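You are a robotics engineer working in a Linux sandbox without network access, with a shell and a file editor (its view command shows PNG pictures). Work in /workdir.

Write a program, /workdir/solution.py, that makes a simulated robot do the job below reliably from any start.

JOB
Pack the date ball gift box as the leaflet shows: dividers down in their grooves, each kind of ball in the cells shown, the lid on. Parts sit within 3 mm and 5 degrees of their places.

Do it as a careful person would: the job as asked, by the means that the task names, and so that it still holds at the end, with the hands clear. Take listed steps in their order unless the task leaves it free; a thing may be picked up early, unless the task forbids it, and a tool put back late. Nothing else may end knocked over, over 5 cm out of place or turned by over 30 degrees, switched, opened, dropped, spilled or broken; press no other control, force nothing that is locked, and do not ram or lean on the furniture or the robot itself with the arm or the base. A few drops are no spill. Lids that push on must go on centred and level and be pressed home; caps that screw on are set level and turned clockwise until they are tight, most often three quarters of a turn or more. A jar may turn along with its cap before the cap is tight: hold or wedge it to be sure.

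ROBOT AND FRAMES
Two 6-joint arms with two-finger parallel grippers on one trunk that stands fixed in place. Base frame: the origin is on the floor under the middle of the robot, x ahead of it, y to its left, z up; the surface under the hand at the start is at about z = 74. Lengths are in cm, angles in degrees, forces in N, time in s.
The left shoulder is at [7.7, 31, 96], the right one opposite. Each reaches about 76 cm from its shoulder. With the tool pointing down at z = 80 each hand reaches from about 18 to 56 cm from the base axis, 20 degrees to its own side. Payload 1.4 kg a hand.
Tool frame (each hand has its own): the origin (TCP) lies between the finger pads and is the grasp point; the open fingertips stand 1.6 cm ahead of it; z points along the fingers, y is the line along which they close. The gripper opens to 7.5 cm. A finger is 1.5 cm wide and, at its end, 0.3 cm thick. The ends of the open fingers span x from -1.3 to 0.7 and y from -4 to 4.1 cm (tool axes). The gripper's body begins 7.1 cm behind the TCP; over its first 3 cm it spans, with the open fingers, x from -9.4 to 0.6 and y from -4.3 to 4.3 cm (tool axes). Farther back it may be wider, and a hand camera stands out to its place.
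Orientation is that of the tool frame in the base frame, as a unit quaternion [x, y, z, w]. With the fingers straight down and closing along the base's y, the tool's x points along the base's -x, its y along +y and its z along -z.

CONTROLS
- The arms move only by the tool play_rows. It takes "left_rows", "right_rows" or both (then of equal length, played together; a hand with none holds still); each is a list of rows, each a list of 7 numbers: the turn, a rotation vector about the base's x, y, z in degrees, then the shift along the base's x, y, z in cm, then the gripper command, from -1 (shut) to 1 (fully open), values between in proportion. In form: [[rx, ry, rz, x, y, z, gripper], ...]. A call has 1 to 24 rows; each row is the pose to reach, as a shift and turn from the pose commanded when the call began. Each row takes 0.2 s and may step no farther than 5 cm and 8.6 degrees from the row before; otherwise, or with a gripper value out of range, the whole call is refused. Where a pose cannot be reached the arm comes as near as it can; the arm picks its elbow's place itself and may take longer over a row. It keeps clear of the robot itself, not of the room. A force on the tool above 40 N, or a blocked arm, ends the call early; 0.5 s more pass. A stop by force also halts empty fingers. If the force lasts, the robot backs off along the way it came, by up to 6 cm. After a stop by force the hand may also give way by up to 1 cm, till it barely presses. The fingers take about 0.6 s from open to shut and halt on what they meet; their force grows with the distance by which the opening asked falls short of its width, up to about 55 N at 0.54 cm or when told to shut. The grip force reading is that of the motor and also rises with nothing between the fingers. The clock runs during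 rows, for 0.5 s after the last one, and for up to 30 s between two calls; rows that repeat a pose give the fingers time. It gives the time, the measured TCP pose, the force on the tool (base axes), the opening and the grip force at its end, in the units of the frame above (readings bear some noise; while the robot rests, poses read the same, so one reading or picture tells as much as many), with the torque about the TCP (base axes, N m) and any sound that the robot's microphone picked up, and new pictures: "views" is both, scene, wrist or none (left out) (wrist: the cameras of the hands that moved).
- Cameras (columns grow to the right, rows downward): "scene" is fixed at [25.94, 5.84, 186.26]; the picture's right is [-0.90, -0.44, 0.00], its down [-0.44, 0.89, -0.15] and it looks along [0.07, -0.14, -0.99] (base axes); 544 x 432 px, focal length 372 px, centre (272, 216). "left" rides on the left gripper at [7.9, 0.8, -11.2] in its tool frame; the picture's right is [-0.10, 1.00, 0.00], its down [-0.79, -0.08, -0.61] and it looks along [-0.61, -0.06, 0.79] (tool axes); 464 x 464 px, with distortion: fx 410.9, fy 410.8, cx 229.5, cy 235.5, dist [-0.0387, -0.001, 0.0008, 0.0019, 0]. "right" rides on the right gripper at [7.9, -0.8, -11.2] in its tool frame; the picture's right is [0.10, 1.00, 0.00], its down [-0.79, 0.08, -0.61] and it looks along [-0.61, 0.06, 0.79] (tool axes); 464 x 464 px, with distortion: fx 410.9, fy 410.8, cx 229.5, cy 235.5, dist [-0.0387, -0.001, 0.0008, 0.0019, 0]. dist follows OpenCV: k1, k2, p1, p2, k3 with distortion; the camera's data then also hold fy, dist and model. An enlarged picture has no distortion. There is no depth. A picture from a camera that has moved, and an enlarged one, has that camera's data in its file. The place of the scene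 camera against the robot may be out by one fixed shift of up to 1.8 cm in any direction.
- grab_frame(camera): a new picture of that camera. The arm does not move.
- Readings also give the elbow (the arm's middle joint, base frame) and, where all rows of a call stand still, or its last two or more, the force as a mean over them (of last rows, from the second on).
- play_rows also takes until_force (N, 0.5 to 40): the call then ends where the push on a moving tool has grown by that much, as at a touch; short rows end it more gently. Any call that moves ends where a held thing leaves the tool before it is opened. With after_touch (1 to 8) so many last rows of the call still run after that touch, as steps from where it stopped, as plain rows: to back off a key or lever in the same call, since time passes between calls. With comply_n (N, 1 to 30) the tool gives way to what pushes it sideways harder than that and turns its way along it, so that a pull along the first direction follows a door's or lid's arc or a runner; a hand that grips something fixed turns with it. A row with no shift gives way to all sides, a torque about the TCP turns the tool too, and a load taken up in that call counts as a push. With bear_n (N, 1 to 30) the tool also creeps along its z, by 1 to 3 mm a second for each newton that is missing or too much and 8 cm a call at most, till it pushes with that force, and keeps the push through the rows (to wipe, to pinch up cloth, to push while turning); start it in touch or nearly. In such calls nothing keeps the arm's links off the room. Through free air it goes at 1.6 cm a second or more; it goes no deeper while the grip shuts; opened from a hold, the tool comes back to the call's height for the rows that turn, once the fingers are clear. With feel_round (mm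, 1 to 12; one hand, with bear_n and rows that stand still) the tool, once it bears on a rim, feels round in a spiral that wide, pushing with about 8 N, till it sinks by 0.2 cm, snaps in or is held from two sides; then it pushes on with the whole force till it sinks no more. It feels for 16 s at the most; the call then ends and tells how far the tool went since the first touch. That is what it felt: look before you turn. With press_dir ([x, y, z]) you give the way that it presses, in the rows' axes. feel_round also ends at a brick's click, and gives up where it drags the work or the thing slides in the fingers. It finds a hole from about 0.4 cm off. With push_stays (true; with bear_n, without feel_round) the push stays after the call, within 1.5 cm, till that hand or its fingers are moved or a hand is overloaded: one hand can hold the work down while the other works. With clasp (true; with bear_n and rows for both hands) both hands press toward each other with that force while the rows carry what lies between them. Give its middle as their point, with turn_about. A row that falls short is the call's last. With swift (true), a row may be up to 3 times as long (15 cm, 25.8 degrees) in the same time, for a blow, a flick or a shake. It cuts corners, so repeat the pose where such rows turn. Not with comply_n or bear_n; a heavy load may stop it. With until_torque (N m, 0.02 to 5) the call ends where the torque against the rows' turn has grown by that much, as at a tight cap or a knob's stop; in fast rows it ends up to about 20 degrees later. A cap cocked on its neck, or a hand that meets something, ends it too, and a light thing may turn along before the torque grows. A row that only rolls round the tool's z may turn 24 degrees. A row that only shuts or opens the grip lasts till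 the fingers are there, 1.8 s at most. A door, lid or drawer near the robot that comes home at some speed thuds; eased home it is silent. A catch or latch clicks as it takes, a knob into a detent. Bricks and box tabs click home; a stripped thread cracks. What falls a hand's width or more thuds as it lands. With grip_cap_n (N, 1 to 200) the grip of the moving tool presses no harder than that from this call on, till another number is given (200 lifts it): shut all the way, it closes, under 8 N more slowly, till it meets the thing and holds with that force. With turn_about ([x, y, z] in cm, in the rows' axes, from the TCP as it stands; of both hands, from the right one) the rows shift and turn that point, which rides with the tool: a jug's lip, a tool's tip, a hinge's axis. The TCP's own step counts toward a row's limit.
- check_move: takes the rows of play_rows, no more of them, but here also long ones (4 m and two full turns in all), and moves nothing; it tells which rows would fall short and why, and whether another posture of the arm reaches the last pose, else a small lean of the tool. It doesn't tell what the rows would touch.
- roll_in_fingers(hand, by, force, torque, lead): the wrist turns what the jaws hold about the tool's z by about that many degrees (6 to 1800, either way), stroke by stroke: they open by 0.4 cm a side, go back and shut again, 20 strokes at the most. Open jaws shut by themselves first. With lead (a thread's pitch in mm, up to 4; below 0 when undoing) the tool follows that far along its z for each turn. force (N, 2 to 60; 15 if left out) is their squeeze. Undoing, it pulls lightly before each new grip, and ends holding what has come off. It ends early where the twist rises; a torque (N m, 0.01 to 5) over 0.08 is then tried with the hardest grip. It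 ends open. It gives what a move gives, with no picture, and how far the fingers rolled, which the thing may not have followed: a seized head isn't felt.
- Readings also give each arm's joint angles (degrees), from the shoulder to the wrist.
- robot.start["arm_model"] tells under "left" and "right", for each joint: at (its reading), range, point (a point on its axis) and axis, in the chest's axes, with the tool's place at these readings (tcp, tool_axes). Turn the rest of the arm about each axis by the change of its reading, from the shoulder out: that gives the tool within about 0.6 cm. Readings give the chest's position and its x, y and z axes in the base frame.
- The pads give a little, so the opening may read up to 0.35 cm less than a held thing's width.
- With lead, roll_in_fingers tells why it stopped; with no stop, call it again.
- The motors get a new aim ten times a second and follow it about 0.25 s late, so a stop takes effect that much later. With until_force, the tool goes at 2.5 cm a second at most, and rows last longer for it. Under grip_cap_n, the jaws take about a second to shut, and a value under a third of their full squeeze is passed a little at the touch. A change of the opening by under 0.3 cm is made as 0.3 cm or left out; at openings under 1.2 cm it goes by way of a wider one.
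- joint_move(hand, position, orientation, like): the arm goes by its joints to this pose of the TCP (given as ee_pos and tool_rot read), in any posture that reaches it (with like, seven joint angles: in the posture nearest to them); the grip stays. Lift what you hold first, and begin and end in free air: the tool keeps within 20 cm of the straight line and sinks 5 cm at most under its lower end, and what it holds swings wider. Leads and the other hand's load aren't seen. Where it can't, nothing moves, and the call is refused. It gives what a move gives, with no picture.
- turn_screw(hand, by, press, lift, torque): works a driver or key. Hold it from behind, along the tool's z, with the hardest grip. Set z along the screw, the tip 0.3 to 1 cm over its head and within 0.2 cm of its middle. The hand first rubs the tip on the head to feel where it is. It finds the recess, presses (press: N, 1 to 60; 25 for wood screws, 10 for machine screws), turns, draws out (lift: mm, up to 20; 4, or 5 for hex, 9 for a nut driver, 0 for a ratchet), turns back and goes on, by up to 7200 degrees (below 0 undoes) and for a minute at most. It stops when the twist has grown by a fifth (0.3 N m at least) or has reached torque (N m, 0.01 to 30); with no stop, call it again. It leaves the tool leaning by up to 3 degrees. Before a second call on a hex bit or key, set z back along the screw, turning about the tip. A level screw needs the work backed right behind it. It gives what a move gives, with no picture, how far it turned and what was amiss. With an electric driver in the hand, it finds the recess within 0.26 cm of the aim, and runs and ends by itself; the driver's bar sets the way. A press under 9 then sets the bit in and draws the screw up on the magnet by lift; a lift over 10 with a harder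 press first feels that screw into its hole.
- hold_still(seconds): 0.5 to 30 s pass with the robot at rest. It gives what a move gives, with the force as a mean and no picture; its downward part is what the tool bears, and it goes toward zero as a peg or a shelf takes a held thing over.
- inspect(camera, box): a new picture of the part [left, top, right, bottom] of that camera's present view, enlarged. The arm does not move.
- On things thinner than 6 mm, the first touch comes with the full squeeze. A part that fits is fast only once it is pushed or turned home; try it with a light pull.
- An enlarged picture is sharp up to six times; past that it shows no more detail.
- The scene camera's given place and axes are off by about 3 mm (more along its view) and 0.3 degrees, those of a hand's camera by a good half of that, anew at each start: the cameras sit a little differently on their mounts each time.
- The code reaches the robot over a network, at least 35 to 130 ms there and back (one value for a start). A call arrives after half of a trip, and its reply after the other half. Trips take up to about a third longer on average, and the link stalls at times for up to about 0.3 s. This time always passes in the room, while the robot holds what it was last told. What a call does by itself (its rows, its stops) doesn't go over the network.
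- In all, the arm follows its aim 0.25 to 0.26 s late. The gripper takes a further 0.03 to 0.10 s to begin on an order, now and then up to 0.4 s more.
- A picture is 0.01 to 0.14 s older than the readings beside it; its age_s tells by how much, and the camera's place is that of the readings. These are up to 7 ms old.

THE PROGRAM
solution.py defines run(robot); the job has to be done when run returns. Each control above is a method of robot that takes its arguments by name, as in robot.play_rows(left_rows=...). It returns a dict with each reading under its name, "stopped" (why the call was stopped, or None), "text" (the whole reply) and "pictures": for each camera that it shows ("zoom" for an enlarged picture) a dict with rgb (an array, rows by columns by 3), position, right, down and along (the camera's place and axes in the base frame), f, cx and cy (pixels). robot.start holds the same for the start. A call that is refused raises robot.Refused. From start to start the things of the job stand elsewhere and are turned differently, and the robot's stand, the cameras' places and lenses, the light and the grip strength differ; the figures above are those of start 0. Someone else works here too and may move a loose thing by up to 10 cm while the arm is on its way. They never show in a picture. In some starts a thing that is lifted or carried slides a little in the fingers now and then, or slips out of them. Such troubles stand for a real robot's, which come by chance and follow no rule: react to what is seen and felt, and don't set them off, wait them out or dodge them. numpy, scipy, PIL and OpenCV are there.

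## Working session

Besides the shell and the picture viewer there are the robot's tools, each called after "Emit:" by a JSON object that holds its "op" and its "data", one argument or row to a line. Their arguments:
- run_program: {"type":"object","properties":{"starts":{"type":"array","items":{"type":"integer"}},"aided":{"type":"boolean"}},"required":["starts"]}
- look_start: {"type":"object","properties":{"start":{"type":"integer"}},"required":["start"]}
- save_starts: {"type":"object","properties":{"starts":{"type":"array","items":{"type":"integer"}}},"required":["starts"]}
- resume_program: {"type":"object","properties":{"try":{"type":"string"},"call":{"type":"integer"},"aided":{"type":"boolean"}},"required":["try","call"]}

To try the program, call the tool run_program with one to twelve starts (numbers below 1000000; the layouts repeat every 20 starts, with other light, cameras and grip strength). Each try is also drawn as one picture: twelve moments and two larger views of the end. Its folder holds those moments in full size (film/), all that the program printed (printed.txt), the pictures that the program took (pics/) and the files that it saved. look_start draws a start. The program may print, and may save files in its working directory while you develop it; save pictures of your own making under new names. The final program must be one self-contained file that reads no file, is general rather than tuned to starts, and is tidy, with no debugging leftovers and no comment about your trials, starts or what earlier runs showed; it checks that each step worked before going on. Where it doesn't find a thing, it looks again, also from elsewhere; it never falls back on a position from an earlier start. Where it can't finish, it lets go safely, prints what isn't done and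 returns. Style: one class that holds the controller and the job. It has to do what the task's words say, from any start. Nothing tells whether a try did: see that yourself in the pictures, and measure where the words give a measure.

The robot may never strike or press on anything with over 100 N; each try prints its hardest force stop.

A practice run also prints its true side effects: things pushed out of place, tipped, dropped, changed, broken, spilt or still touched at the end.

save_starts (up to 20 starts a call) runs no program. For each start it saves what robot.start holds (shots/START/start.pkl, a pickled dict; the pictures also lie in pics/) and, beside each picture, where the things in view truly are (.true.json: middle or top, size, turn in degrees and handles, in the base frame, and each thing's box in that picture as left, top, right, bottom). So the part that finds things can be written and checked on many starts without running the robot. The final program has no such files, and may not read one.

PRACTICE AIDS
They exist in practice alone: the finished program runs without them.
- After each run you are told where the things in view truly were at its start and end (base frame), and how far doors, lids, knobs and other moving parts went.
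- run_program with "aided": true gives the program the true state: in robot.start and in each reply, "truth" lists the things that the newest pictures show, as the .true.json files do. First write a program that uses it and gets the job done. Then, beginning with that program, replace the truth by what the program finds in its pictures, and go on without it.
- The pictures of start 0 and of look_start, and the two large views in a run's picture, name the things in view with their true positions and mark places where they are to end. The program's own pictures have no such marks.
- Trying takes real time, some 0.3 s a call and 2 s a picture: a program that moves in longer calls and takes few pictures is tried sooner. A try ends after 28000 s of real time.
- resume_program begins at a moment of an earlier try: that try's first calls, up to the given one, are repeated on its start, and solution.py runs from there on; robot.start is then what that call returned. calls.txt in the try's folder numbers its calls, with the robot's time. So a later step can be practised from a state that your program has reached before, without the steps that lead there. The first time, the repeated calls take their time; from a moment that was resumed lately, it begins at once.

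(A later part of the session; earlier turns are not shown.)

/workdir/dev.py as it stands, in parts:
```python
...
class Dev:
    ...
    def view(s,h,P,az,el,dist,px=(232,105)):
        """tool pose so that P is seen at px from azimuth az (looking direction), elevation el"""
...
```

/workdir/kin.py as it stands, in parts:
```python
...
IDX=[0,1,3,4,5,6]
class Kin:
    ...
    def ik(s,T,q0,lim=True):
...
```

```bash
cd /workdir; cat > an1.py <<'EOF'
import pickle,numpy as np,cv2
from dev import *
np.set_printoptions(precision=2,suppress=True,linewidth=170)
D=pickle.load(open('runs/005_start1/log.pkl','rb'));L=D['log'];K=Kin(D['start'],'right')
seen=set()
for r in L:
    for t in r.get('truth',[]):
        if t['name'] not in seen and 'ball' not in t['name']: seen.add(t['name']); print(t)
for r in L:
    if r['tag'] in('f0','f1','f3'):
        q=np.array(r['right_joint angles'])[IDX]
        qc,_=K.ik(r['cmd'],q); 
        print(r['tag'],round(r['t'],1),r['cmd'][:3,3],np.array(r['right_ee_pos']),'qc-q',qc-q,'q',q,r['right_ft_force'])
ims=[r['pictures'][r['hand']]['rgb'] for r in L if r['hand'] in r.get('pictures',{})]
ims=ims[1:]
while len(ims)%4: ims.append(ims[0]*0)
cv2.imwrite('v/a.png',np.vstack([np.hstack([i[:300] for i in ims[k:k+4]]) for k in range(0,len(ims),4)])[...,::-1])
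EOF
python3 an1.py
```

```text
{'name': 'wooden gift box', 'centre': [32.6, -3.3, 75.5], 'size': [30.0, 11.6, 3.0], 'yaw': -93.0, 'tilt': 0, 'foot_top_z': [74.0, 77.0]}
{'name': 'long divider', 'centre': [33.5, -26.8, 76.3], 'size': [28.0, 0.3, 2.2], 'yaw': 10.0, 'tilt': 0, 'foot_top_z': [75.2, 77.4]}
{'name': 'short divider', 'centre': [34.0, -29.9, 76.3], 'size': [9.6, 0.3, 2.2], 'yaw': 10.0, 'tilt': 0, 'foot_top_z': [75.2, 77.4]}
f0 51.5 [ 36. -10.  86.] [35.94 -9.83 86.64] qc-q [ 0.12  0.65  0.6  -1.02  0.86  0.33] q [ 33.6  20.1 106.4  40.7  97.4  32.5] [0.2, -0.6, 1.1]
f1 52.2 [ 36.1 -10.   86. ] [35.94 -9.87 86.52] qc-q [ 0.03  0.62  0.37 -0.87  0.84  0.34] q [ 33.6  20.3 106.4  40.6  97.4  32.4] [-1.0, -1.3, 2.3]
f1 53.0 [ 36.2 -10.   86. ] [35.94 -9.92 86.43] qc-q [ 0.04  0.68  0.14 -0.81  0.82  0.25] q [ 33.5  20.4 106.4  40.6  97.4  32.4] [-1.2, -1.4, 1.2]
f1 53.7 [ 36.3 -10.   86. ] [35.97 -9.97 86.38] qc-q [ 0.05  0.74 -0.08 -0.86  0.8   0.17] q [ 33.4  20.5 106.4  40.7  97.4  32.4] [-1.7, -1.8, 0.1]
f1 54.5 [ 36.4 -10.   86. ] [ 35.95 -10.01  86.24] qc-q [-0.03  0.61 -0.31 -0.7   0.79  0.08] q [ 33.4  20.8 106.4  40.6  97.4  32.4] [-2.6, -2.0, 0.5]
f1 55.2 [ 36.5 -10.   86. ] [ 35.96 -10.01  86.21] qc-q [-0.02  0.67 -0.45 -0.65  0.77 -0.  ] q [ 33.3  20.9 106.3  40.6  97.4  32.4] [-2.7, -1.0, 0.3]
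f1 56.0 [ 36.6 -10.   86. ] [36.09 -9.97 86.14] qc-q [-0.11  0.63 -0.48 -0.59  0.75 -0.09] q [ 33.3  21.1 106.1  40.6  97.4  32.4] [-2.8, -1.1, 0.1]
f1 56.8 [ 36.7 -10.   86. ] [36.2  -9.92 86.15] qc-q [-0.19  0.6  -0.41 -0.54  0.73 -0.17] q [ 33.3  21.3 105.8  40.6  97.4  32.4] [-5.8, -3.2, -0.7]
f1 57.5 [ 36.8 -10.   86. ] [36.25 -9.89 86.17] qc-q [-0.28  0.66 -0.54 -0.48  0.71 -0.26] q [ 33.3  21.4 105.7  40.6  97.4  32.4] [-2.7, -1.2, -0.6]
f1 58.3 [ 36.7 -10.   86. ] [36.26 -9.89 86.17] qc-q [-0.19  0.5  -0.31 -0.54  0.73 -0.17] q [ 33.3  21.4 105.7  40.6  97.4  32.4] [-2.4, -0.6, 0.4]
f1 59.0 [ 36.6 -10.   86. ] [36.26 -9.89 86.18] qc-q [-0.11  0.33 -0.08 -0.59  0.75 -0.09] q [ 33.3  21.4 105.7  40.6  97.4  32.4] [-0.8, -0.2, 0.7]
f1 59.8 [ 36.5 -10.   86. ] [36.24 -9.86 86.18] qc-q [-0.02  0.17  0.15 -0.65  0.77 -0.  ] q [ 33.3  21.4 105.7  40.6  97.4  32.4] [-0.5, 1.3, 1.2]
f1 60.5 [ 36.4 -10.   86. ] [36.23 -9.85 86.18] qc-q [ 0.07  0.01  0.39 -0.7   0.79  0.08] q [ 33.3  21.4 105.7  40.6  97.4  32.4] [0.1, 0.3, 0.8]
f1 61.3 [ 36.3 -10.   86. ] [36.18 -9.89 86.1 ] qc-q [ 0.05 -0.16  0.42 -0.76  0.8   0.17] q [ 33.4  21.4 105.9  40.6  97.4  32.4] [1.9, 0.6, 0.8]
f1 62.1 [ 36.2 -10.   86. ] [36.02 -9.96 86.01] qc-q [ 0.14 -0.32  0.44 -0.81  0.82  0.25] q [ 33.4  21.4 106.1  40.6  97.4  32.4] [0.8, 0.7, 0.9]
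f1 62.8 [ 36.1 -10.   86. ] [35.95 -9.93 85.98] qc-q [ 0.13 -0.48  0.57 -0.87  0.84  0.34] q [ 33.5  21.4 106.2  40.6  97.4  32.4] [1.7, 1.2, 1.6]
f1 63.6 [ 36. -10.  86.] [35.87 -9.96 85.9 ] qc-q [ 0.22 -0.55  0.6  -0.82  0.86  0.33] q [ 33.5  21.3 106.4  40.5  97.4  32.5] [1.8, 1.2, 0.3]
f1 64.3 [ 35.9 -10.   86. ] [ 35.77 -10.01  85.86] qc-q [ 0.2  -0.71  0.73 -0.87  0.88  0.41] q [ 33.6  21.3 106.5  40.5  97.4  32.5] [3.7, 1.1, -0.2]
f1 65.1 [ 35.8 -10.   86. ] [ 35.67 -10.01  85.75] qc-q [ 0.29 -0.87  0.75 -0.82  0.9   0.5 ] q [ 33.6  21.3 106.7  40.4  97.4  32.5] [2.7, 1.1, -0.5]
f1 65.8 [ 35.7 -10.   86. ] [ 35.55 -10.1   85.69] qc-q [ 0.38 -1.03  0.68 -0.87  0.92  0.59] q [ 33.6  21.3 107.   40.4  97.4  32.5] [3.0, 2.3, -0.2]
f1 66.8 [ 35.6 -10.   86. ] [ 35.35 -10.09  85.54] qc-q [ 0.27 -1.09  0.5  -0.72  0.94  0.58] q [ 33.8  21.2 107.4  40.2  97.4  32.6] [4.2, 1.8, 0.5]
f1 67.6 [ 35.5 -10.   86. ] [ 35.32 -10.05  85.61] qc-q [ 0.26 -1.05  0.63 -0.77  0.96  0.57] q [ 33.9  21.  107.5  40.2  97.4  32.7] [3.3, 1.8, 0.2]
f1 68.4 [ 35.4 -10.   86. ] [ 35.25 -10.12  85.54] qc-q [ 0.35 -1.22  0.65 -0.82  0.98  0.66] q [ 33.9  21.  107.7  40.2  97.4  32.7] [2.6, 2.5, 0.0]
f1 69.1 [ 35.3 -10.   86. ] [ 35.13 -10.14  85.55] qc-q [ 0.44 -1.18  0.57 -0.77  1.    0.65] q [ 33.9  20.8 108.   40.1  97.4  32.8] [3.9, 2.7, -0.2]
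f1 69.9 [ 35.2 -10.   86. ] [ 34.98 -10.17  85.66] qc-q [ 0.34 -0.84  0.39 -0.82  1.02  0.64] q [ 34.1  20.3 108.4  40.1  97.4  32.9] [5.9, 2.5, -1.3]
f1 70.7 [ 35.3 -10.   86. ] [ 34.98 -10.19  85.64] qc-q [ 0.34 -0.78  0.17 -0.77  1.    0.55] q [ 34.   20.4 108.4  40.1  97.4  32.9] [1.6, 0.4, -1.0]
f1 71.4 [ 35.4 -10.   86. ] [ 34.99 -10.19  85.64] qc-q [ 0.25 -0.62 -0.05 -0.72  0.98  0.46] q [ 34.   20.4 108.4  40.1  97.4  32.9] [-0.1, -0.2, -0.3]
f1 72.2 [ 35.5 -10.   86. ] [ 35.   -10.2   85.63] qc-q [ 0.16 -0.45 -0.27 -0.67  0.96  0.37] q [ 34.   20.4 108.4  40.1  97.4  32.9] [-1.3, -0.1, -0.3]
f1 72.9 [ 35.6 -10.   86. ] [ 35.07 -10.17  85.67] qc-q [ 0.07 -0.29 -0.3  -0.62  0.94  0.28] q [ 34.   20.4 108.2  40.1  97.4  32.9] [-1.2, -1.1, -0.3]
f1 73.7 [ 35.7 -10.   86. ] [ 35.11 -10.22  85.67] qc-q [ 0.08 -0.13 -0.52 -0.57  0.92  0.29] q [ 33.9  20.4 108.2  40.1  97.4  32.8] [-1.4, -0.4, -0.7]
f1 74.5 [ 35.8 -10.   86. ] [ 35.12 -10.12  85.7 ] qc-q [-0.11 -0.07 -0.65 -0.52  0.9   0.1 ] q [ 34.   20.5 108.1  40.1  97.4  32.9] [-3.2, -3.1, -1.0]
f1 75.2 [ 35.9 -10.   86. ] [ 35.35 -10.07  85.84] qc-q [ 0.    0.19 -0.57 -0.47  0.88  0.11] q [ 33.8  20.4 107.8  40.1  97.4  32.8] [-1.0, -1.5, -1.0]
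f1 76.0 [ 36. -10.  86.] [ 35.4  -10.1   85.84] qc-q [ 0.02  0.25 -0.7  -0.42  0.86  0.03] q [ 33.7  20.5 107.7  40.1  97.4  32.8] [-2.4, -1.1, -0.8]
f3 101.4 [ 36.  -10.   86.1] [ 35.65 -10.26  85.74] qc-q [ 0.32 -0.23 -0.52 -0.21  0.76  0.53] q [ 33.4  20.9 107.4  40.1  97.5  32.3] [-0.3, -1.3, -1.7]
f3 102.2 [ 36.  -10.   86.2] [ 35.71 -10.23  85.82] qc-q [ 0.32 -0.32 -0.55  0.01  0.76  0.53] q [ 33.4  20.9 107.3  40.1  97.5  32.3] [-0.2, -1.5, -1.2]
f3 102.9 [ 36.  -10.   86.3] [ 35.84 -10.15  85.89] qc-q [ 0.32 -0.41 -0.38  0.22  0.76  0.53] q [ 33.4  20.9 107.   40.1  97.5  32.3] [-1.3, -0.7, -2.1]
f3 103.7 [ 36.  -10.   86.4] [ 35.82 -10.13  85.91] qc-q [ 0.32 -0.49 -0.5   0.43  0.76  0.53] q [ 33.4  20.9 107.   40.1  97.5  32.3] [0.5, -0.8, -2.2]
f3 104.4 [ 36.  -10.   86.5] [ 35.82 -10.14  85.94] qc-q [ 0.32 -0.58 -0.53  0.55  0.76  0.53] q [ 33.4  20.9 106.9  40.2  97.5  32.3] [-1.5, -0.6, -1.7]
f3 105.2 [ 36.  -10.   86.6] [ 35.82 -10.07  86.06] qc-q [ 0.22 -0.66 -0.46  0.46  0.76  0.53] q [ 33.5  20.9 106.7  40.5  97.5  32.3] [0.5, -0.2, -1.4]
f3 106.0 [ 36.  -10.   86.7] [ 35.83 -10.08  86.07] qc-q [ 0.32 -0.75 -0.59  0.67  0.76  0.53] q [ 33.4  20.9 106.7  40.5  97.5  32.3] [-0.6, -0.7, -2.4]
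f3 106.7 [ 36.  -10.   86.8] [ 35.85 -10.08  86.15] qc-q [ 0.32 -0.73 -0.42  0.59  0.76  0.53] q [ 33.4  20.8 106.4  40.8  97.5  32.3] [-0.8, -0.4, -2.3]
f3 107.5 [ 36.  -10.   86.7] [ 35.85 -10.07  86.15] qc-q [ 0.32 -0.75 -0.29  0.37  0.76  0.53] q [ 33.4  20.9 106.4  40.8  97.5  32.3] [0.2, -0.9, -2.0]
f3 108.2 [ 36.  -10.   86.6] [ 35.86 -10.06  86.15] qc-q [ 0.22 -0.66 -0.16  0.16  0.76  0.53] q [ 33.5  20.9 106.4  40.8  97.5  32.3] [0.5, -1.2, -2.3]
f3 109.0 [ 36.  -10.   86.5] [ 35.86 -10.06  86.14] qc-q [ 0.22 -0.58 -0.03  0.05  0.76  0.53] q [ 33.5  20.9 106.4  40.7  97.5  32.3] [0.2, -1.5, -1.3]
f3 109.8 [ 36.  -10.   86.4] [ 35.86 -10.06  86.14] qc-q [ 0.22 -0.49  0.1  -0.17  0.76  0.53] q [ 33.5  20.9 106.4  40.7  97.5  32.3] [-0.1, 0.1, -0.6]
f3 110.5 [ 36.  -10.   86.3] [ 35.86 -10.05  86.14] qc-q [ 0.22 -0.41  0.22 -0.38  0.76  0.53] q [ 33.5  20.9 106.4  40.7  97.5  32.3] [0.9, -0.3, 0.2]
f3 111.3 [ 36.  -10.   86.2] [ 35.86 -10.05  86.13] qc-q [ 0.22 -0.32  0.25 -0.59  0.76  0.53] q [ 33.5  20.9 106.5  40.7  97.5  32.3] [1.1, -0.2, 0.5]
f3 112.0 [ 36.  -10.   86.1] [ 35.86 -10.04  86.13] qc-q [ 0.22 -0.23  0.38 -0.81  0.76  0.53] q [ 33.5  20.9 106.5  40.7  97.5  32.3] [0.3, 0.0, 0.0]
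f3 112.8 [ 36. -10.  86.] [ 35.87 -10.04  86.15] qc-q [ 0.22 -0.15  0.5  -0.92  0.76  0.53] q [ 33.5  20.9 106.5  40.6  97.5  32.3] [0.3, -0.2, -0.2]
f3 113.6 [ 36.  -10.   85.9] [ 35.89 -10.02  86.11] qc-q [ 0.22 -0.06  0.52 -0.93  0.76  0.43] q [ 33.5  20.9 106.6  40.4  97.5  32.4] [0.8, -0.3, 1.5]
f3 114.3 [ 36.  -10.   85.8] [ 35.89 -10.01  86.11] qc-q [ 0.22  0.03  0.65 -1.04  0.76  0.43] q [ 33.5  20.9 106.6  40.3  97.5  32.4] [1.1, 0.4, 1.7]
f3 115.1 [ 36.  -10.   85.7] [ 35.96 -10.06  86.  ] qc-q [ 0.32  0.12  0.47 -0.96  0.76  0.53] q [ 33.4  20.9 106.9  40.   97.5  32.3] [2.8, 2.3, 1.1]
f3 115.8 [ 36.  -10.   85.6] [35.94 -9.99 85.96] qc-q [ 0.22  0.21  0.59 -1.07  0.76  0.43] q [ 33.5  20.9 106.9  39.9  97.5  32.4] [0.2, 0.5, 0.7]
f3 116.6 [ 36.  -10.   85.5] [ 35.9  -10.01  85.83] qc-q [ 0.22  0.31  0.41 -0.98  0.76  0.43] q [ 33.5  20.9 107.2  39.6  97.5  32.4] [0.6, 0.1, -0.3]
f3 117.4 [ 36.  -10.   85.4] [ 36.   -10.06  85.8 ] qc-q [ 0.32  0.4   0.53 -0.99  0.76  0.53] q [ 33.4  20.9 107.2  39.4  97.5  32.3] [-0.2, -0.6, 1.6]
f3 118.1 [ 36.  -10.   85.3] [ 35.94 -10.03  85.74] qc-q [ 0.22  0.49  0.45 -0.9   0.76  0.43] q [ 33.5  20.9 107.4  39.1  97.5  32.4] [-0.1, -0.1, 1.8]
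f3 118.9 [ 36.  -10.   85.2] [ 35.99 -10.01  85.7 ] qc-q [ 0.22  0.58  0.47 -0.82  0.76  0.43] q [ 33.5  20.9 107.5  38.8  97.5  32.4] [1.8, 1.3, 1.7]
f3 119.6 [ 36.  -10.   85.3] [35.95 -9.98 85.69] qc-q [ 0.22  0.39  0.35 -0.7   0.76  0.43] q [ 33.5  21.  107.5  38.9  97.5  32.4] [-0.8, -1.0, 1.7]
f3 120.4 [ 36.  -10.   85.4] [35.95 -9.98 85.69] qc-q [ 0.22  0.3   0.23 -0.49  0.76  0.43] q [ 33.5  21.  107.5  38.9  97.5  32.4] [-1.8, -1.2, 1.0]
f3 121.1 [ 36.  -10.   85.5] [35.95 -9.93 85.69] qc-q [ 0.12  0.21  0.11 -0.28  0.76  0.43] q [ 33.6  21.  107.5  38.9  97.5  32.4] [-1.5, -3.3, -0.3]
f3 121.9 [ 36.  -10.   85.6] [35.97 -9.96 85.71] qc-q [ 0.22  0.21 -0.01 -0.07  0.76  0.43] q [ 33.5  20.9 107.5  38.9  97.5  32.4] [-0.4, -0.1, 0.5]
f3 122.6 [ 36.  -10.   85.7] [35.97 -9.96 85.71] qc-q [ 0.22  0.12 -0.13  0.14  0.76  0.43] q [ 33.5  20.9 107.5  38.9  97.5  32.4] [-0.1, -1.1, 0.7]
f3 123.4 [ 36.  -10.   85.8] [35.98 -9.96 85.72] qc-q [ 0.22  0.03 -0.25  0.36  0.76  0.43] q [ 33.5  20.9 107.5  38.9  97.5  32.4] [-1.0, -0.7, -0.7]
f3 124.2 [ 36.  -10.   85.9] [35.97 -9.97 85.73] qc-q [ 0.22 -0.06 -0.38  0.47  0.76  0.43] q [ 33.5  20.9 107.5  39.   97.5  32.4] [-0.4, 0.3, -0.8]
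f3 124.9 [ 36. -10.  86.] [35.97 -9.97 85.73] qc-q [ 0.22 -0.15 -0.5   0.68  0.76  0.43] q [ 33.5  20.9 107.5  39.   97.5  32.4] [-0.8, -0.4, -0.4]
```

View /workdir/v/a.png

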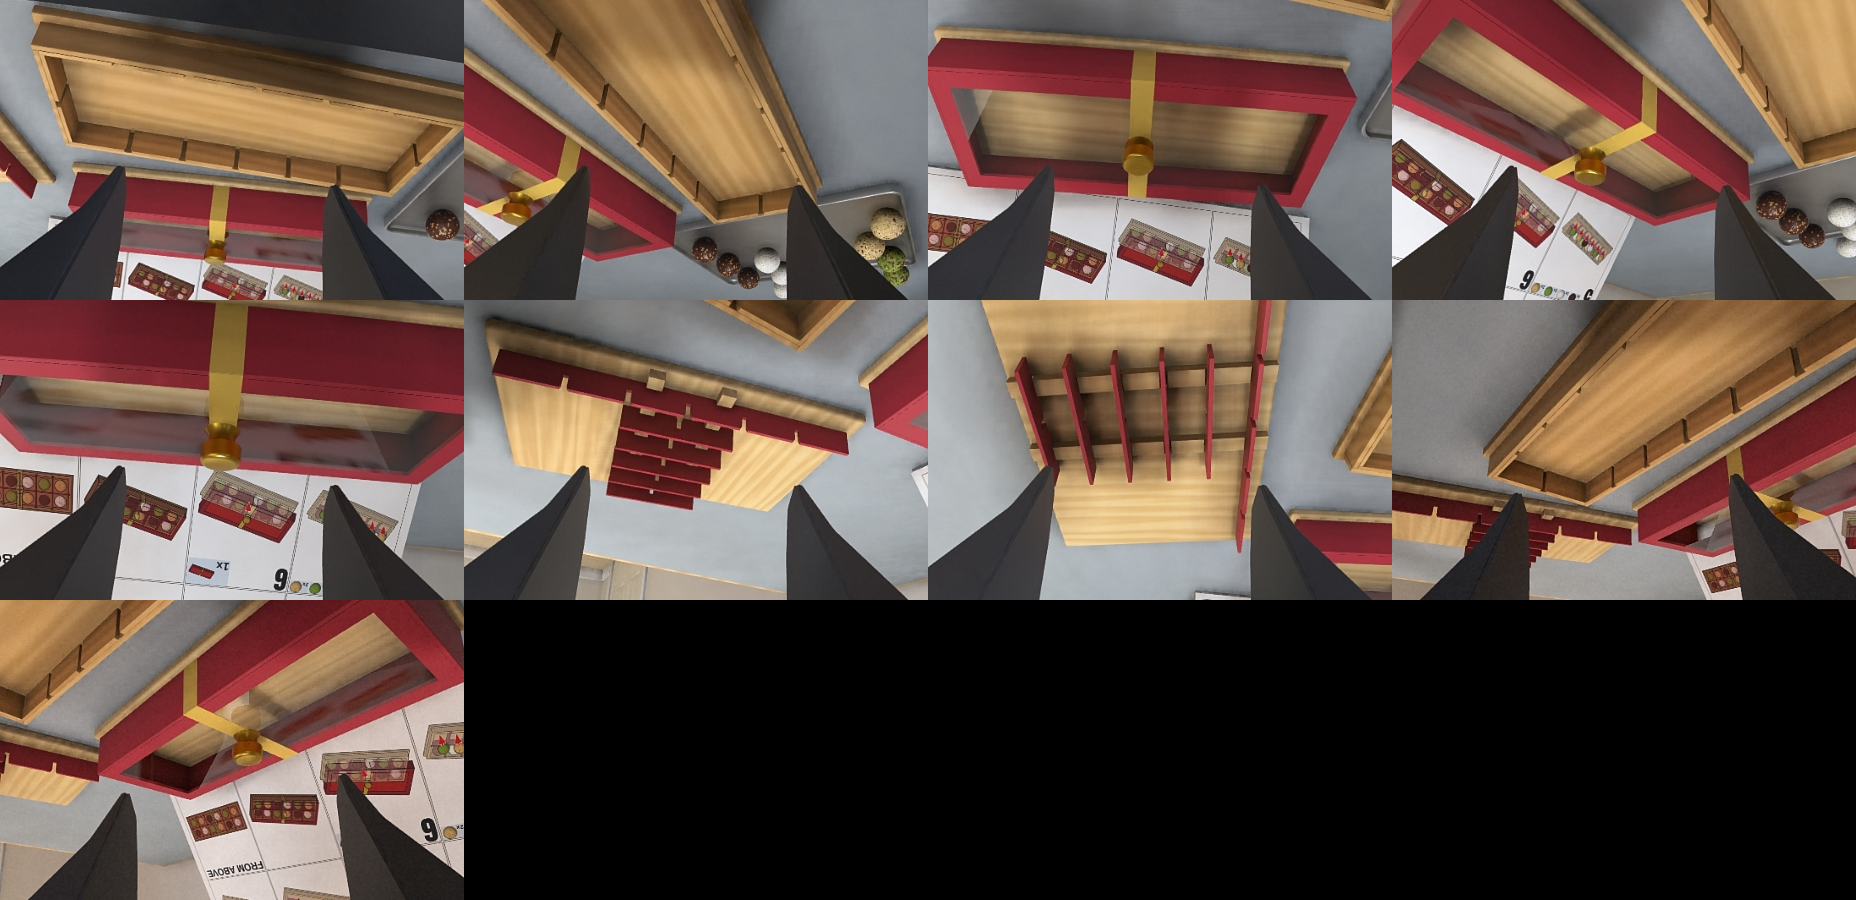

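```bash
cd /workdir; python3 -c "
import pickle,numpy as np,cv2
D=pickle.load(open('runs/005_start1/log.pkl','rb'));L=D['log']
Z={}
for r in L:
    if 'zoom' in r.get('pictures',{}): Z.setdefault(r['tag'],[]).append(r['pictures']['zoom']['rgb'])
a=[Z['box2'][0][:300,:300],Z['box4'][0][164:,164:],Z['lid3'][2][164:,80:380]]
cv2.imwrite('v/a.png',np.hstack([cv2.resize(i,None,fx=2,fy=2,interpolation=cv2.INTER_CUBIC) for i in a])[...,::-1])
"
```

```text
(no output)
```

View /workdir/v/a.png

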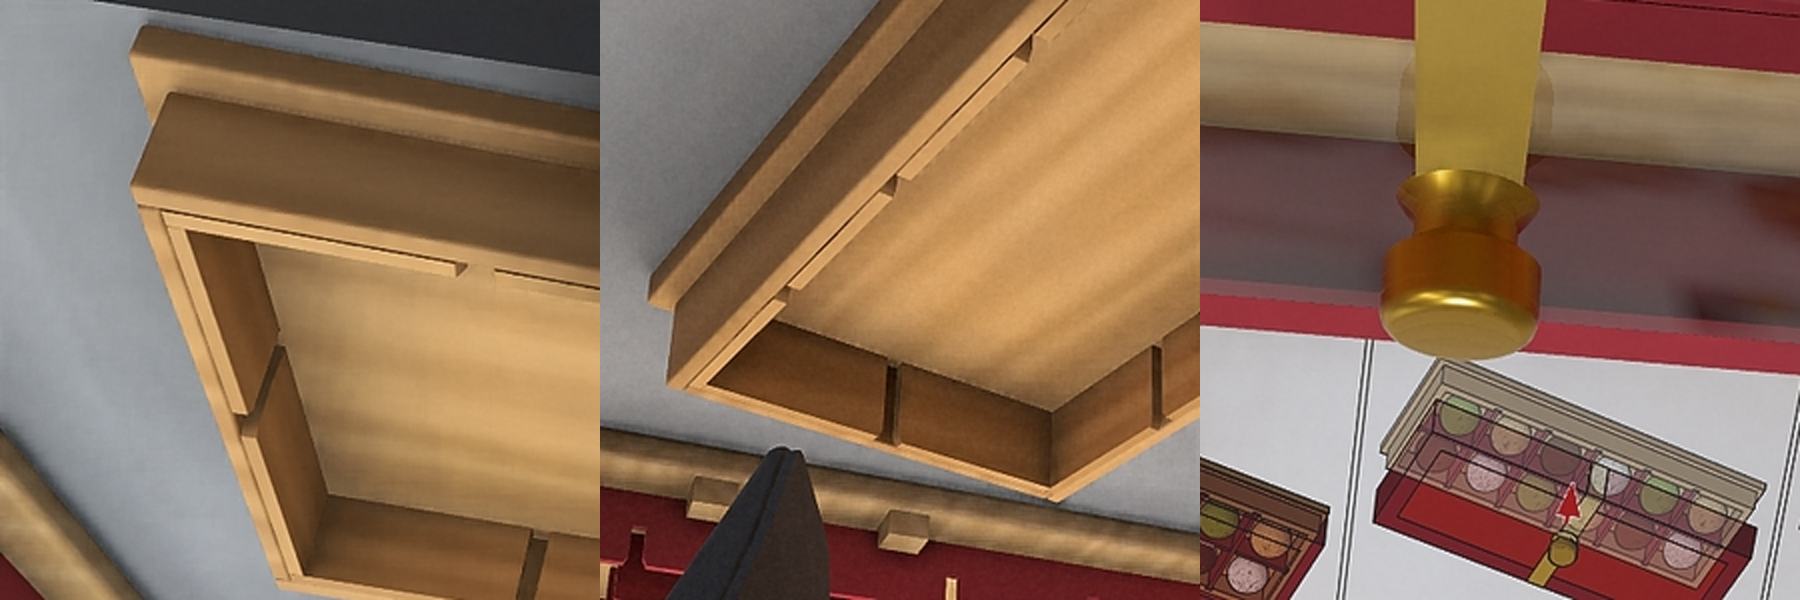

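```bash
cd /workdir; cat > vis.py <<'EOF'
from types import SimpleNamespace as Bag
import cv2
import numpy as np
from scipy.spatial.transform import Rotation as Rot

TABLE_Z = 74.0
PLAIN, WOOD, RED, BLANK = 0, 1, 2, 3


def frame(pos=(0, 0, 0), yaw=0.0, pitch=0.0, roll=0.0):
    T = np.eye(4)
    T[:3, :3] = Rot.from_euler("ZYX", [yaw, pitch, roll], degrees=True).as_matrix()
    T[:3, 3] = pos
    return T


def inv(T):
    return np.linalg.inv(T)


def apply(T, points):
    return np.asarray(points, float) @ T[:3, :3].T + T[:3, 3]


def gap(A, B):
    """Turn (degrees) and shift (cm) that take pose A to pose B, in the outer axes."""
    turn = Rot.from_matrix(B[:3, :3] @ A[:3, :3].T).as_rotvec(degrees=True)
    return np.r_[turn, B[:3, 3] - A[:3, 3]]


def moved(T, step):
    M = np.eye(4)
    M[:3, :3] = Rot.from_rotvec(step[:3], degrees=True).as_matrix() @ T[:3, :3]
    M[:3, 3] = T[:3, 3] + step[3:]
    return M


def yaw_of(T):
    return np.degrees(np.arctan2(T[1, 0], T[0, 0]))


def unit(v):
    return v / np.maximum(np.linalg.norm(v, axis=-1, keepdims=True), 1e-9)


def make_view(pic, hand=None):
    pose = np.eye(4)
    pose[:3, :3] = Rot.from_matrix(np.c_[pic["right"], pic["down"], pic["along"]]).as_matrix()
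    pose[:3, 3] = pic["position"]
    dist = pic.get("dist")
    half = 0.5 if dist is None else HALF
    return Bag(rgb=np.asarray(pic["rgb"], np.float32), pose=pose, given=pose, hand=hand, dist=dist,
               f=np.array([pic["f"], pic.get("fy", pic["f"])], float),
               centre=np.array([pic["cx"] - half, pic["cy"] - half]))
HALF = 0.5

def project(view, points):
    """Pixels and depths of points given in the base frame."""
    p = (np.asarray(points, float) - view.pose[:3, 3]) @ view.pose[:3, :3]
    xy = p[..., :2] / np.maximum(p[..., 2:], 0.5)
    if view.dist is not None:
        k1, k2, p1, p2 = view.dist[:4]
        x, y = np.clip(xy[..., 0], -1.5, 1.5), np.clip(xy[..., 1], -1.5, 1.5)
        r2 = x * x + y * y
        k = 1 + k1 * r2 + k2 * r2 * r2
        xy = np.stack([x * k + 2 * p1 * x * y + p2 * (r2 + 2 * x * x),
                       y * k + 2 * p2 * x * y + p1 * (r2 + 2 * y * y)], -1)
    return xy * view.f + view.centre, p[..., 2]


def rays(view, pixels):
    xy = (np.asarray(pixels, float).reshape(-1, 2) - view.centre) / view.f
    if view.dist is not None:
        xy = cv2.undistortPoints(xy[:, None], np.eye(3), np.asarray(view.dist, float))[:, 0]
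    return unit(np.c_[xy, np.ones(len(xy))] @ view.pose[:3, :3].T)


def inside(view, pixels, margin=0):
    h, w = view.rgb.shape[:2]
    return ((pixels >= margin) & (pixels <= np.array([w - 1, h - 1]) - margin)).all(-1)


def sample(image, pixels):
    shape = pixels.shape[:-1]
    flat = pixels.reshape(-1, 2).astype(np.float32)
    n = len(flat)
    grid = np.vstack([flat, np.zeros((-n % 512 + 512, 2), np.float32)]).reshape(-1, 512, 2)
    out = cv2.remap(image, grid, None, cv2.INTER_LINEAR, borderMode=cv2.BORDER_REPLICATE)
    return out.reshape((-1,) + image.shape[2:])[:n].reshape(shape + image.shape[2:])


def tones(rgb):
    """Redness, warmth and log brightness of colours."""
    r, g, b = rgb[..., 0] + 4, rgb[..., 1] + 4, rgb[..., 2] + 4
    return np.stack([(r - g) / (r + g), (r - b) / (r + b), np.log(r + g + b)], -1)


def block(x, y, z, stuff, bevel=0.0):
    return [min(x), min(y), min(z), max(x), max(y), max(z), stuff, bevel]


def shape(blocks, step=0.8):
    """A model made of blocks, with points strung along their edges."""
    blocks = np.array(blocks, float)
    points, axes, owner = [], [], []
    for i, b in enumerate(blocks):
        if b[6] == BLANK:
            continue
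        lo, hi = b[:3] + b[7], b[3:6] - b[7]
        for a in range(3):
            u, v = (a + 1) % 3, (a + 2) % 3
            length = hi[a] - lo[a]
            if length < 0.2:
                continue
            n = max(1, round(length / (step if length > 3 else step / 2)))
            p = np.zeros((4, n, 3))
            p[..., a] = lo[a] + length * (np.arange(n) + 0.5) / n
            p[..., u] = np.array([lo[u], lo[u], hi[u], hi[u]])[:, None]
            p[..., v] = np.array([lo[v], hi[v], lo[v], hi[v]])[:, None]
            points.append(p.reshape(-1, 3))
            axes.append(np.tile(np.eye(3)[a], (4 * n, 1)))
            owner.append(np.tile([i, length / n], (4 * n, 1)))
    owner = np.vstack(owner)
    index = owner[:, 0].astype(int)
    points, axes = np.vstack(points), np.vstack(axes)
    outward = np.sign(points - (blocks[index, :3] + blocks[index, 3:6]) / 2) * (1 - axes)
    return Bag(blocks=blocks, points=points, axes=axes, outward=outward, span=owner[:, 1],
               bevel=blocks[index, 7], index=index)


def cast(origin, dirs, parts):
    """Distance, stuff and face (0 to 2: its axis) that rays meet first."""
    dist = np.where(dirs[:, 2] < -1e-3, (TABLE_Z - origin[2]) / np.minimum(dirs[:, 2], -1e-3), 1e3) + 2
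    stuff, face = np.full(len(dirs), PLAIN), np.full(len(dirs), 2)
    rows = np.arange(len(dirs))
    for part in parts:
        o = apply(inv(part.pose), origin).astype(np.float32)
        d = (dirs @ part.pose[:3, :3]).astype(np.float32)
        d = 1 / np.where(np.abs(d) < 1e-7, 1e-7, d)
        b = part.shape.blocks.astype(np.float32)
        t0, t1 = d.T[:, :, None] * (b[:, :3] - o).T[:, None], d.T[:, :, None] * (b[:, 3:6] - o).T[:, None]
        near = np.minimum(t0, t1)
        enter, leave = near.max(0), np.maximum(t0, t1).min(0)
        enter = np.where((enter < leave) & (enter > 0), enter, 1e4)
        k = enter.argmin(1)
        hit = enter[rows, k] < dist
        dist[hit] = enter[rows, k][hit]
        stuff[hit] = b[k[hit], 6]
        face[hit] = near[:, rows, k].argmax(0)[hit]
    return dist, stuff, face


def edges(view, part, parts):
    """The edges of a part that a view should show, and the step of tone expected across each."""
    s, eye = part.shape, view.pose[:3, 3]
    R = part.pose[:3, :3]
    X, along = apply(part.pose, s.points), s.axes @ R.T
    sight = unit(X - eye)
    side = np.cross(sight, along)
    slant = np.linalg.norm(side, axis=1)
    side = unit(side)
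    corner = s.outward @ R.T
    a = side @ R * s.outward
    outline = (a.max(1) * a.min(1) >= -1e-9)
    out = np.where(outline[:, None], side * np.sign(a.sum(1))[:, None], unit(corner))
    sharp = X + corner * s.bevel[:, None]
    X = X + out * s.bevel[:, None]
    pix, depth = project(view, X)
    keep = np.flatnonzero(inside(view, pix, 4) & (depth > 3) & (slant > 0.15))
    X, sharp, side, along, depth, pix = (v[keep] for v in (X, sharp, side, along, depth, pix))
    reach = np.linalg.norm(sharp - eye, axis=1)
    off = side * np.maximum(0.04, 1.2 * depth / view.f[0])[:, None]
    d0, s0, f0 = cast(eye, unit(sharp - off - eye), parts)
    d1, s1, f1 = cast(eye, unit(sharp + off - eye), parts)
    own = s.blocks[s.index[keep], 6]
    seen = (np.minimum(d0, d1) > reach - 0.35) & (((d0 < reach + 0.5) & (s0 == own)) | ((d1 < reach + 0.5) & (s1 == own)))
    seen &= (s0 != BLANK) & (s1 != BLANK) & (np.minimum(cast(eye, unit(sharp - eye), parts)[0], reach) > reach - 0.06)
    tone = np.select([(s0 == RED) != (s1 == RED), s0 != s1, (f0 != f1)], [0, 1, 2], -1)
    sign = np.select([tone == 0, tone == 1], [2 * (s1 == RED) - 1, 2 * (s1 == WOOD) - 1], 1 * (f1 == 2) - 1 * (f0 == 2))
    good = seen & (tone >= 0)
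    tangent = (project(view, X + 0.05 * along)[0] - pix) / 0.05
    normal = unit(tangent)[:, ::-1] * [1, -1]
    normal *= np.sign(((project(view, X + 0.05 * side)[0] - pix) * normal).sum(1))[:, None]
    e = Bag(local=apply(inv(part.pose), X), pix=pix, normal=normal, half=tangent * s.span[keep, None] / 2,
            tone=tone, sign=sign, scale=view.f[0] / depth, stuff=np.c_[s0, s1], id=keep)
    return Bag(**{k: v[good] for k, v in vars(e).items()})


STEP_NEEDED = np.array([0.13, 0.10, 0.10])


def measure(view, e, reach):
    """Up to three places across each edge, within reach (cm), where the picture has the expected step."""
    r = int(np.clip(reach * np.median(e.scale), 2, 60)) + 3
    across = np.arange(-r, r + 1)
    half = e.half * np.minimum(0.7, 9 / np.maximum(np.linalg.norm(e.half, axis=1), 1e-6))[:, None]
    pix = (e.pix[:, None, None] + across[None, :, None, None] * e.normal[:, None, None]
           + np.linspace(-1, 1, 7)[None, None, :, None] * half[:, None, None])
    colour = sample(view.rgb, pix).mean(2)
    slope = np.linalg.norm(colour[:, 2:] - colour[:, :-2], axis=2)
    before, at, after = slope[:, 1:-3], slope[:, 2:-2], slope[:, 3:-1]
    t = tones(colour)
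    rows = np.arange(len(pix))
    t0, t1 = t[:, 1:-5], t[:, 5:-1]
    step = (t1 - t0)[rows, :, e.tone]
    step = np.where(e.sign[:, None] == 0, np.abs(step), step * e.sign[:, None]) / STEP_NEEDED[e.tone, None]
    good = (at > before) & (at >= after) & (step > 1) & (at > 5) & inside(view, pix[:, 3:-3, 3], 3)
    for t, stuff in ((t0, e.stuff[:, :1]), (t1, e.stuff[:, 1:])):
        good &= np.select([stuff == RED, stuff == WOOD], [t[..., 0] > 0.3, (t[..., 0] < 0.42) & (t[..., 1] > 0.14)],
                          t[..., 2] > 5.2)
    place = across[3:-3] + 0.5 * (before - after) / np.minimum(before - 2 * at + after, -1e-6)
    merit = np.where(good, at * np.minimum(step, 2), 0)
    best = np.argsort(-merit, axis=1)[:, :3]
    merit, place = merit[rows[:, None], best], place[rows[:, None], best]
    return np.where((merit > 0) & (merit > 0.3 * merit[:, :1]), place, np.nan)


def draw(view, parts, k=2, reach=0.2):
    im = cv2.resize(view.rgb.astype(np.uint8), None, fx=k, fy=k, interpolation=cv2.INTER_CUBIC)
    for part in parts:
        e = edges(view, part, parts)
        if not len(e.pix): continue
        for p, h, t in zip(e.pix, e.half, e.tone):
            a, b = ((p - 0.35 * h + .5) * k - .5) * 16, ((p + 0.35 * h + .5) * k - .5) * 16
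            cv2.line(im, tuple(a.astype(int)), tuple(b.astype(int)), [(0, 255, 0), (0, 0, 255), (0, 255, 255)][t], 1, cv2.LINE_AA, 4)
    return im
EOF
cat > mod.py <<'EOF'
from vis import *
BOX=dict(bx=5.8,by=15.0,bz=0.8,ox=5.3,oy=14.5,top=3.0,wx=4.9,wy=14.1,ix=4.6,iy=13.8,lt=3.0,pitch=4.6,gw=0.2,ch=0.3,cw=0.35,br=0.1,wr=0.05)
def box_shape(bx,by,bz,ox,oy,top,wx,wy,ix,iy,lt,pitch,gw,ch,cw,br,wr):
    B=[block((-bx,bx),(-by,by),(0,bz),WOOD,br)]
    for s in(-1,1):
        B.append(block((s*wx,s*ox),(-oy,oy),(bz,top),WOOD,wr))
        B.append(block((-wx,wx),(s*wy,s*oy),(bz,top),WOOD,wr))
        for z,w in(((bz,lt-ch),gw),((lt-ch,lt),cw)):
            cuts=[-wy-w]+[pitch*k for k in range(-2,3)]+[wy+w]
            for a,b in zip(cuts,cuts[1:]):
                B.append(block((s*ix,s*wx),(a+w,b-w),z,WOOD))
            for t in(-1,1):
                B.append(block((t*w,t*ix),(s*iy,s*wy),z,WOOD))
    return shape(B)
EOF
cat > fitlib.py <<'EOF'
from mod import *
def fit_simple(views,parts,reaches=(1.5,0.8,0.4,0.2,0.15),tones_=None,verbose=False,dof=None):
    """move all views together (camera correction) to fit fixed parts"""
    for reach in reaches:
        obs=[]
        for v in views:
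            for p in parts:
                e=edges(v,p,parts)
                if reach>0.35:
                    k=e.tone<2; e=Bag(**{a:b[k] for a,b in vars(e).items()})
                if len(e.pix)==0: continue
                obs.append((v,p,e,measure(v,e,reach)))
        for it in range(6):
            o=np.mean([apply(p.pose,e.local).mean(0) for v,p,e,m in obs],0)
            H=np.diag([1/9]*3+[1/4]*3);g=np.zeros(6);n=0;tot=0;ss=[]
            for v,p,e,m in obs:
                X=apply(p.pose,e.local); pix,_=project(v,X)
                r=m-((pix-e.pix)*e.normal).sum(1)[:,None]
                r=np.where(np.isnan(r),1e3,r); r=r[np.arange(len(r)),np.abs(r).argmin(1)]
                G=np.stack([((project(v,X+0.01*a)[0]-pix)*e.normal).sum(1)/0.01 for a in np.eye(3)],1)
                J=np.c_[np.radians(1)*np.cross(X-o,G),G]
                c=np.maximum(reach*e.scale*(1.0,0.8,0.6,0.5,0.4,0.35)[it],1.0)
                w=np.clip(1-(r/c)**2,0,1)**2/(0.3**2+(0.015*e.scale)**2)
                H+=J.T@(J*w[:,None]);g+=J.T@(w*r);n+=(w>0).sum();tot+=len(w);ss+=list((r/e.scale)[w>0])
            d=np.linalg.solve(H,g)
            M=frame(o+d[3:])@moved(np.eye(4),np.r_[d[:3],0,0,0])@frame(-o)
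            for v in views: v.pose=inv(M)@v.pose
        if verbose: print(reach,n,tot,np.std(ss).round(3))
    return n,tot,np.std(ss)
def load(run):
    import pickle
    D=pickle.load(open(f'runs/{run}/log.pkl','rb')); V={}
    for r in D['log']:
        for c,p in r.get('pictures',{}).items():
            V.setdefault(r['tag'],[]).append(make_view(p,r['hand']))
    return D,V
EOF
cat > an2.py <<'EOF'
from fitlib import *
np.set_printoptions(precision=2,suppress=True,linewidth=170)
D,V=load('005_start1')
box=Bag(shape=box_shape(**BOX),pose=frame([32.6,-3.3,74],-3))
ims=[]
for tag in ['box1','box2','box3','box4']:
    vs=V[tag]
    print(tag,[gap(vs[0].pose,v.pose) for v in vs[1:]])
    print(fit_simple(vs[1:],[box],(3,2,1.5,0.8,0.4,0.3,0.2,0.15),verbose=False),gap(vs[1].given,vs[1].pose))
    ims.append(draw(vs[1],[box],2))
cv2.imwrite('v/a.png',np.hstack([ims[1],ims[3]])[...,::-1])
EOF
time python3 an2.py
```

```text
box1 [array([0., 0., 0., 0., 0., 0.]), array([ 0.,  0., -0.,  0.,  0.,  0.]), array([0., 0., 0., 0., 0., 0.])]
(np.int64(576), 728, np.float64(0.01688800794189309)) [-1.04  0.94  0.27  0.28 -0.21  0.27]
box2 [array([0., 0., 0., 0., 0., 0.]), array([0., 0., 0., 0., 0., 0.]), array([0.  , 0.  , 0.01, 0.  , 0.  , 0.  ])]
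(np.int64(531), 698, np.float64(0.01867098092091894)) [-1.86  0.71  0.24  0.23 -0.37  0.04]
box3 [array([0., 0., 0., 0., 0., 0.]), array([0., 0., 0., 0., 0., 0.]), array([ 0.  ,  0.  ,  0.  ,  0.  , -0.01,  0.  ])]
(np.int64(546), 682, np.float64(0.012790599312604184)) [-1.08  0.52  0.62 -0.01 -0.39  0.27]
box4 [array([-0.  ,  0.01, -0.01,  0.  ,  0.  ,  0.  ]), array([-0.01,  0.01, -0.01,  0.  ,  0.01,  0.  ]), array([-0.01,  0.01, -0.01,  0.  ,  0.01,  0.  ])]
(np.int64(578), 651, np.float64(0.014014885934765534)) [-3.44  0.03  4.94 -1.79 -1.01 -0.23]
real	0m2.081s
user	0m1.905s
sys	0m0.281s
```

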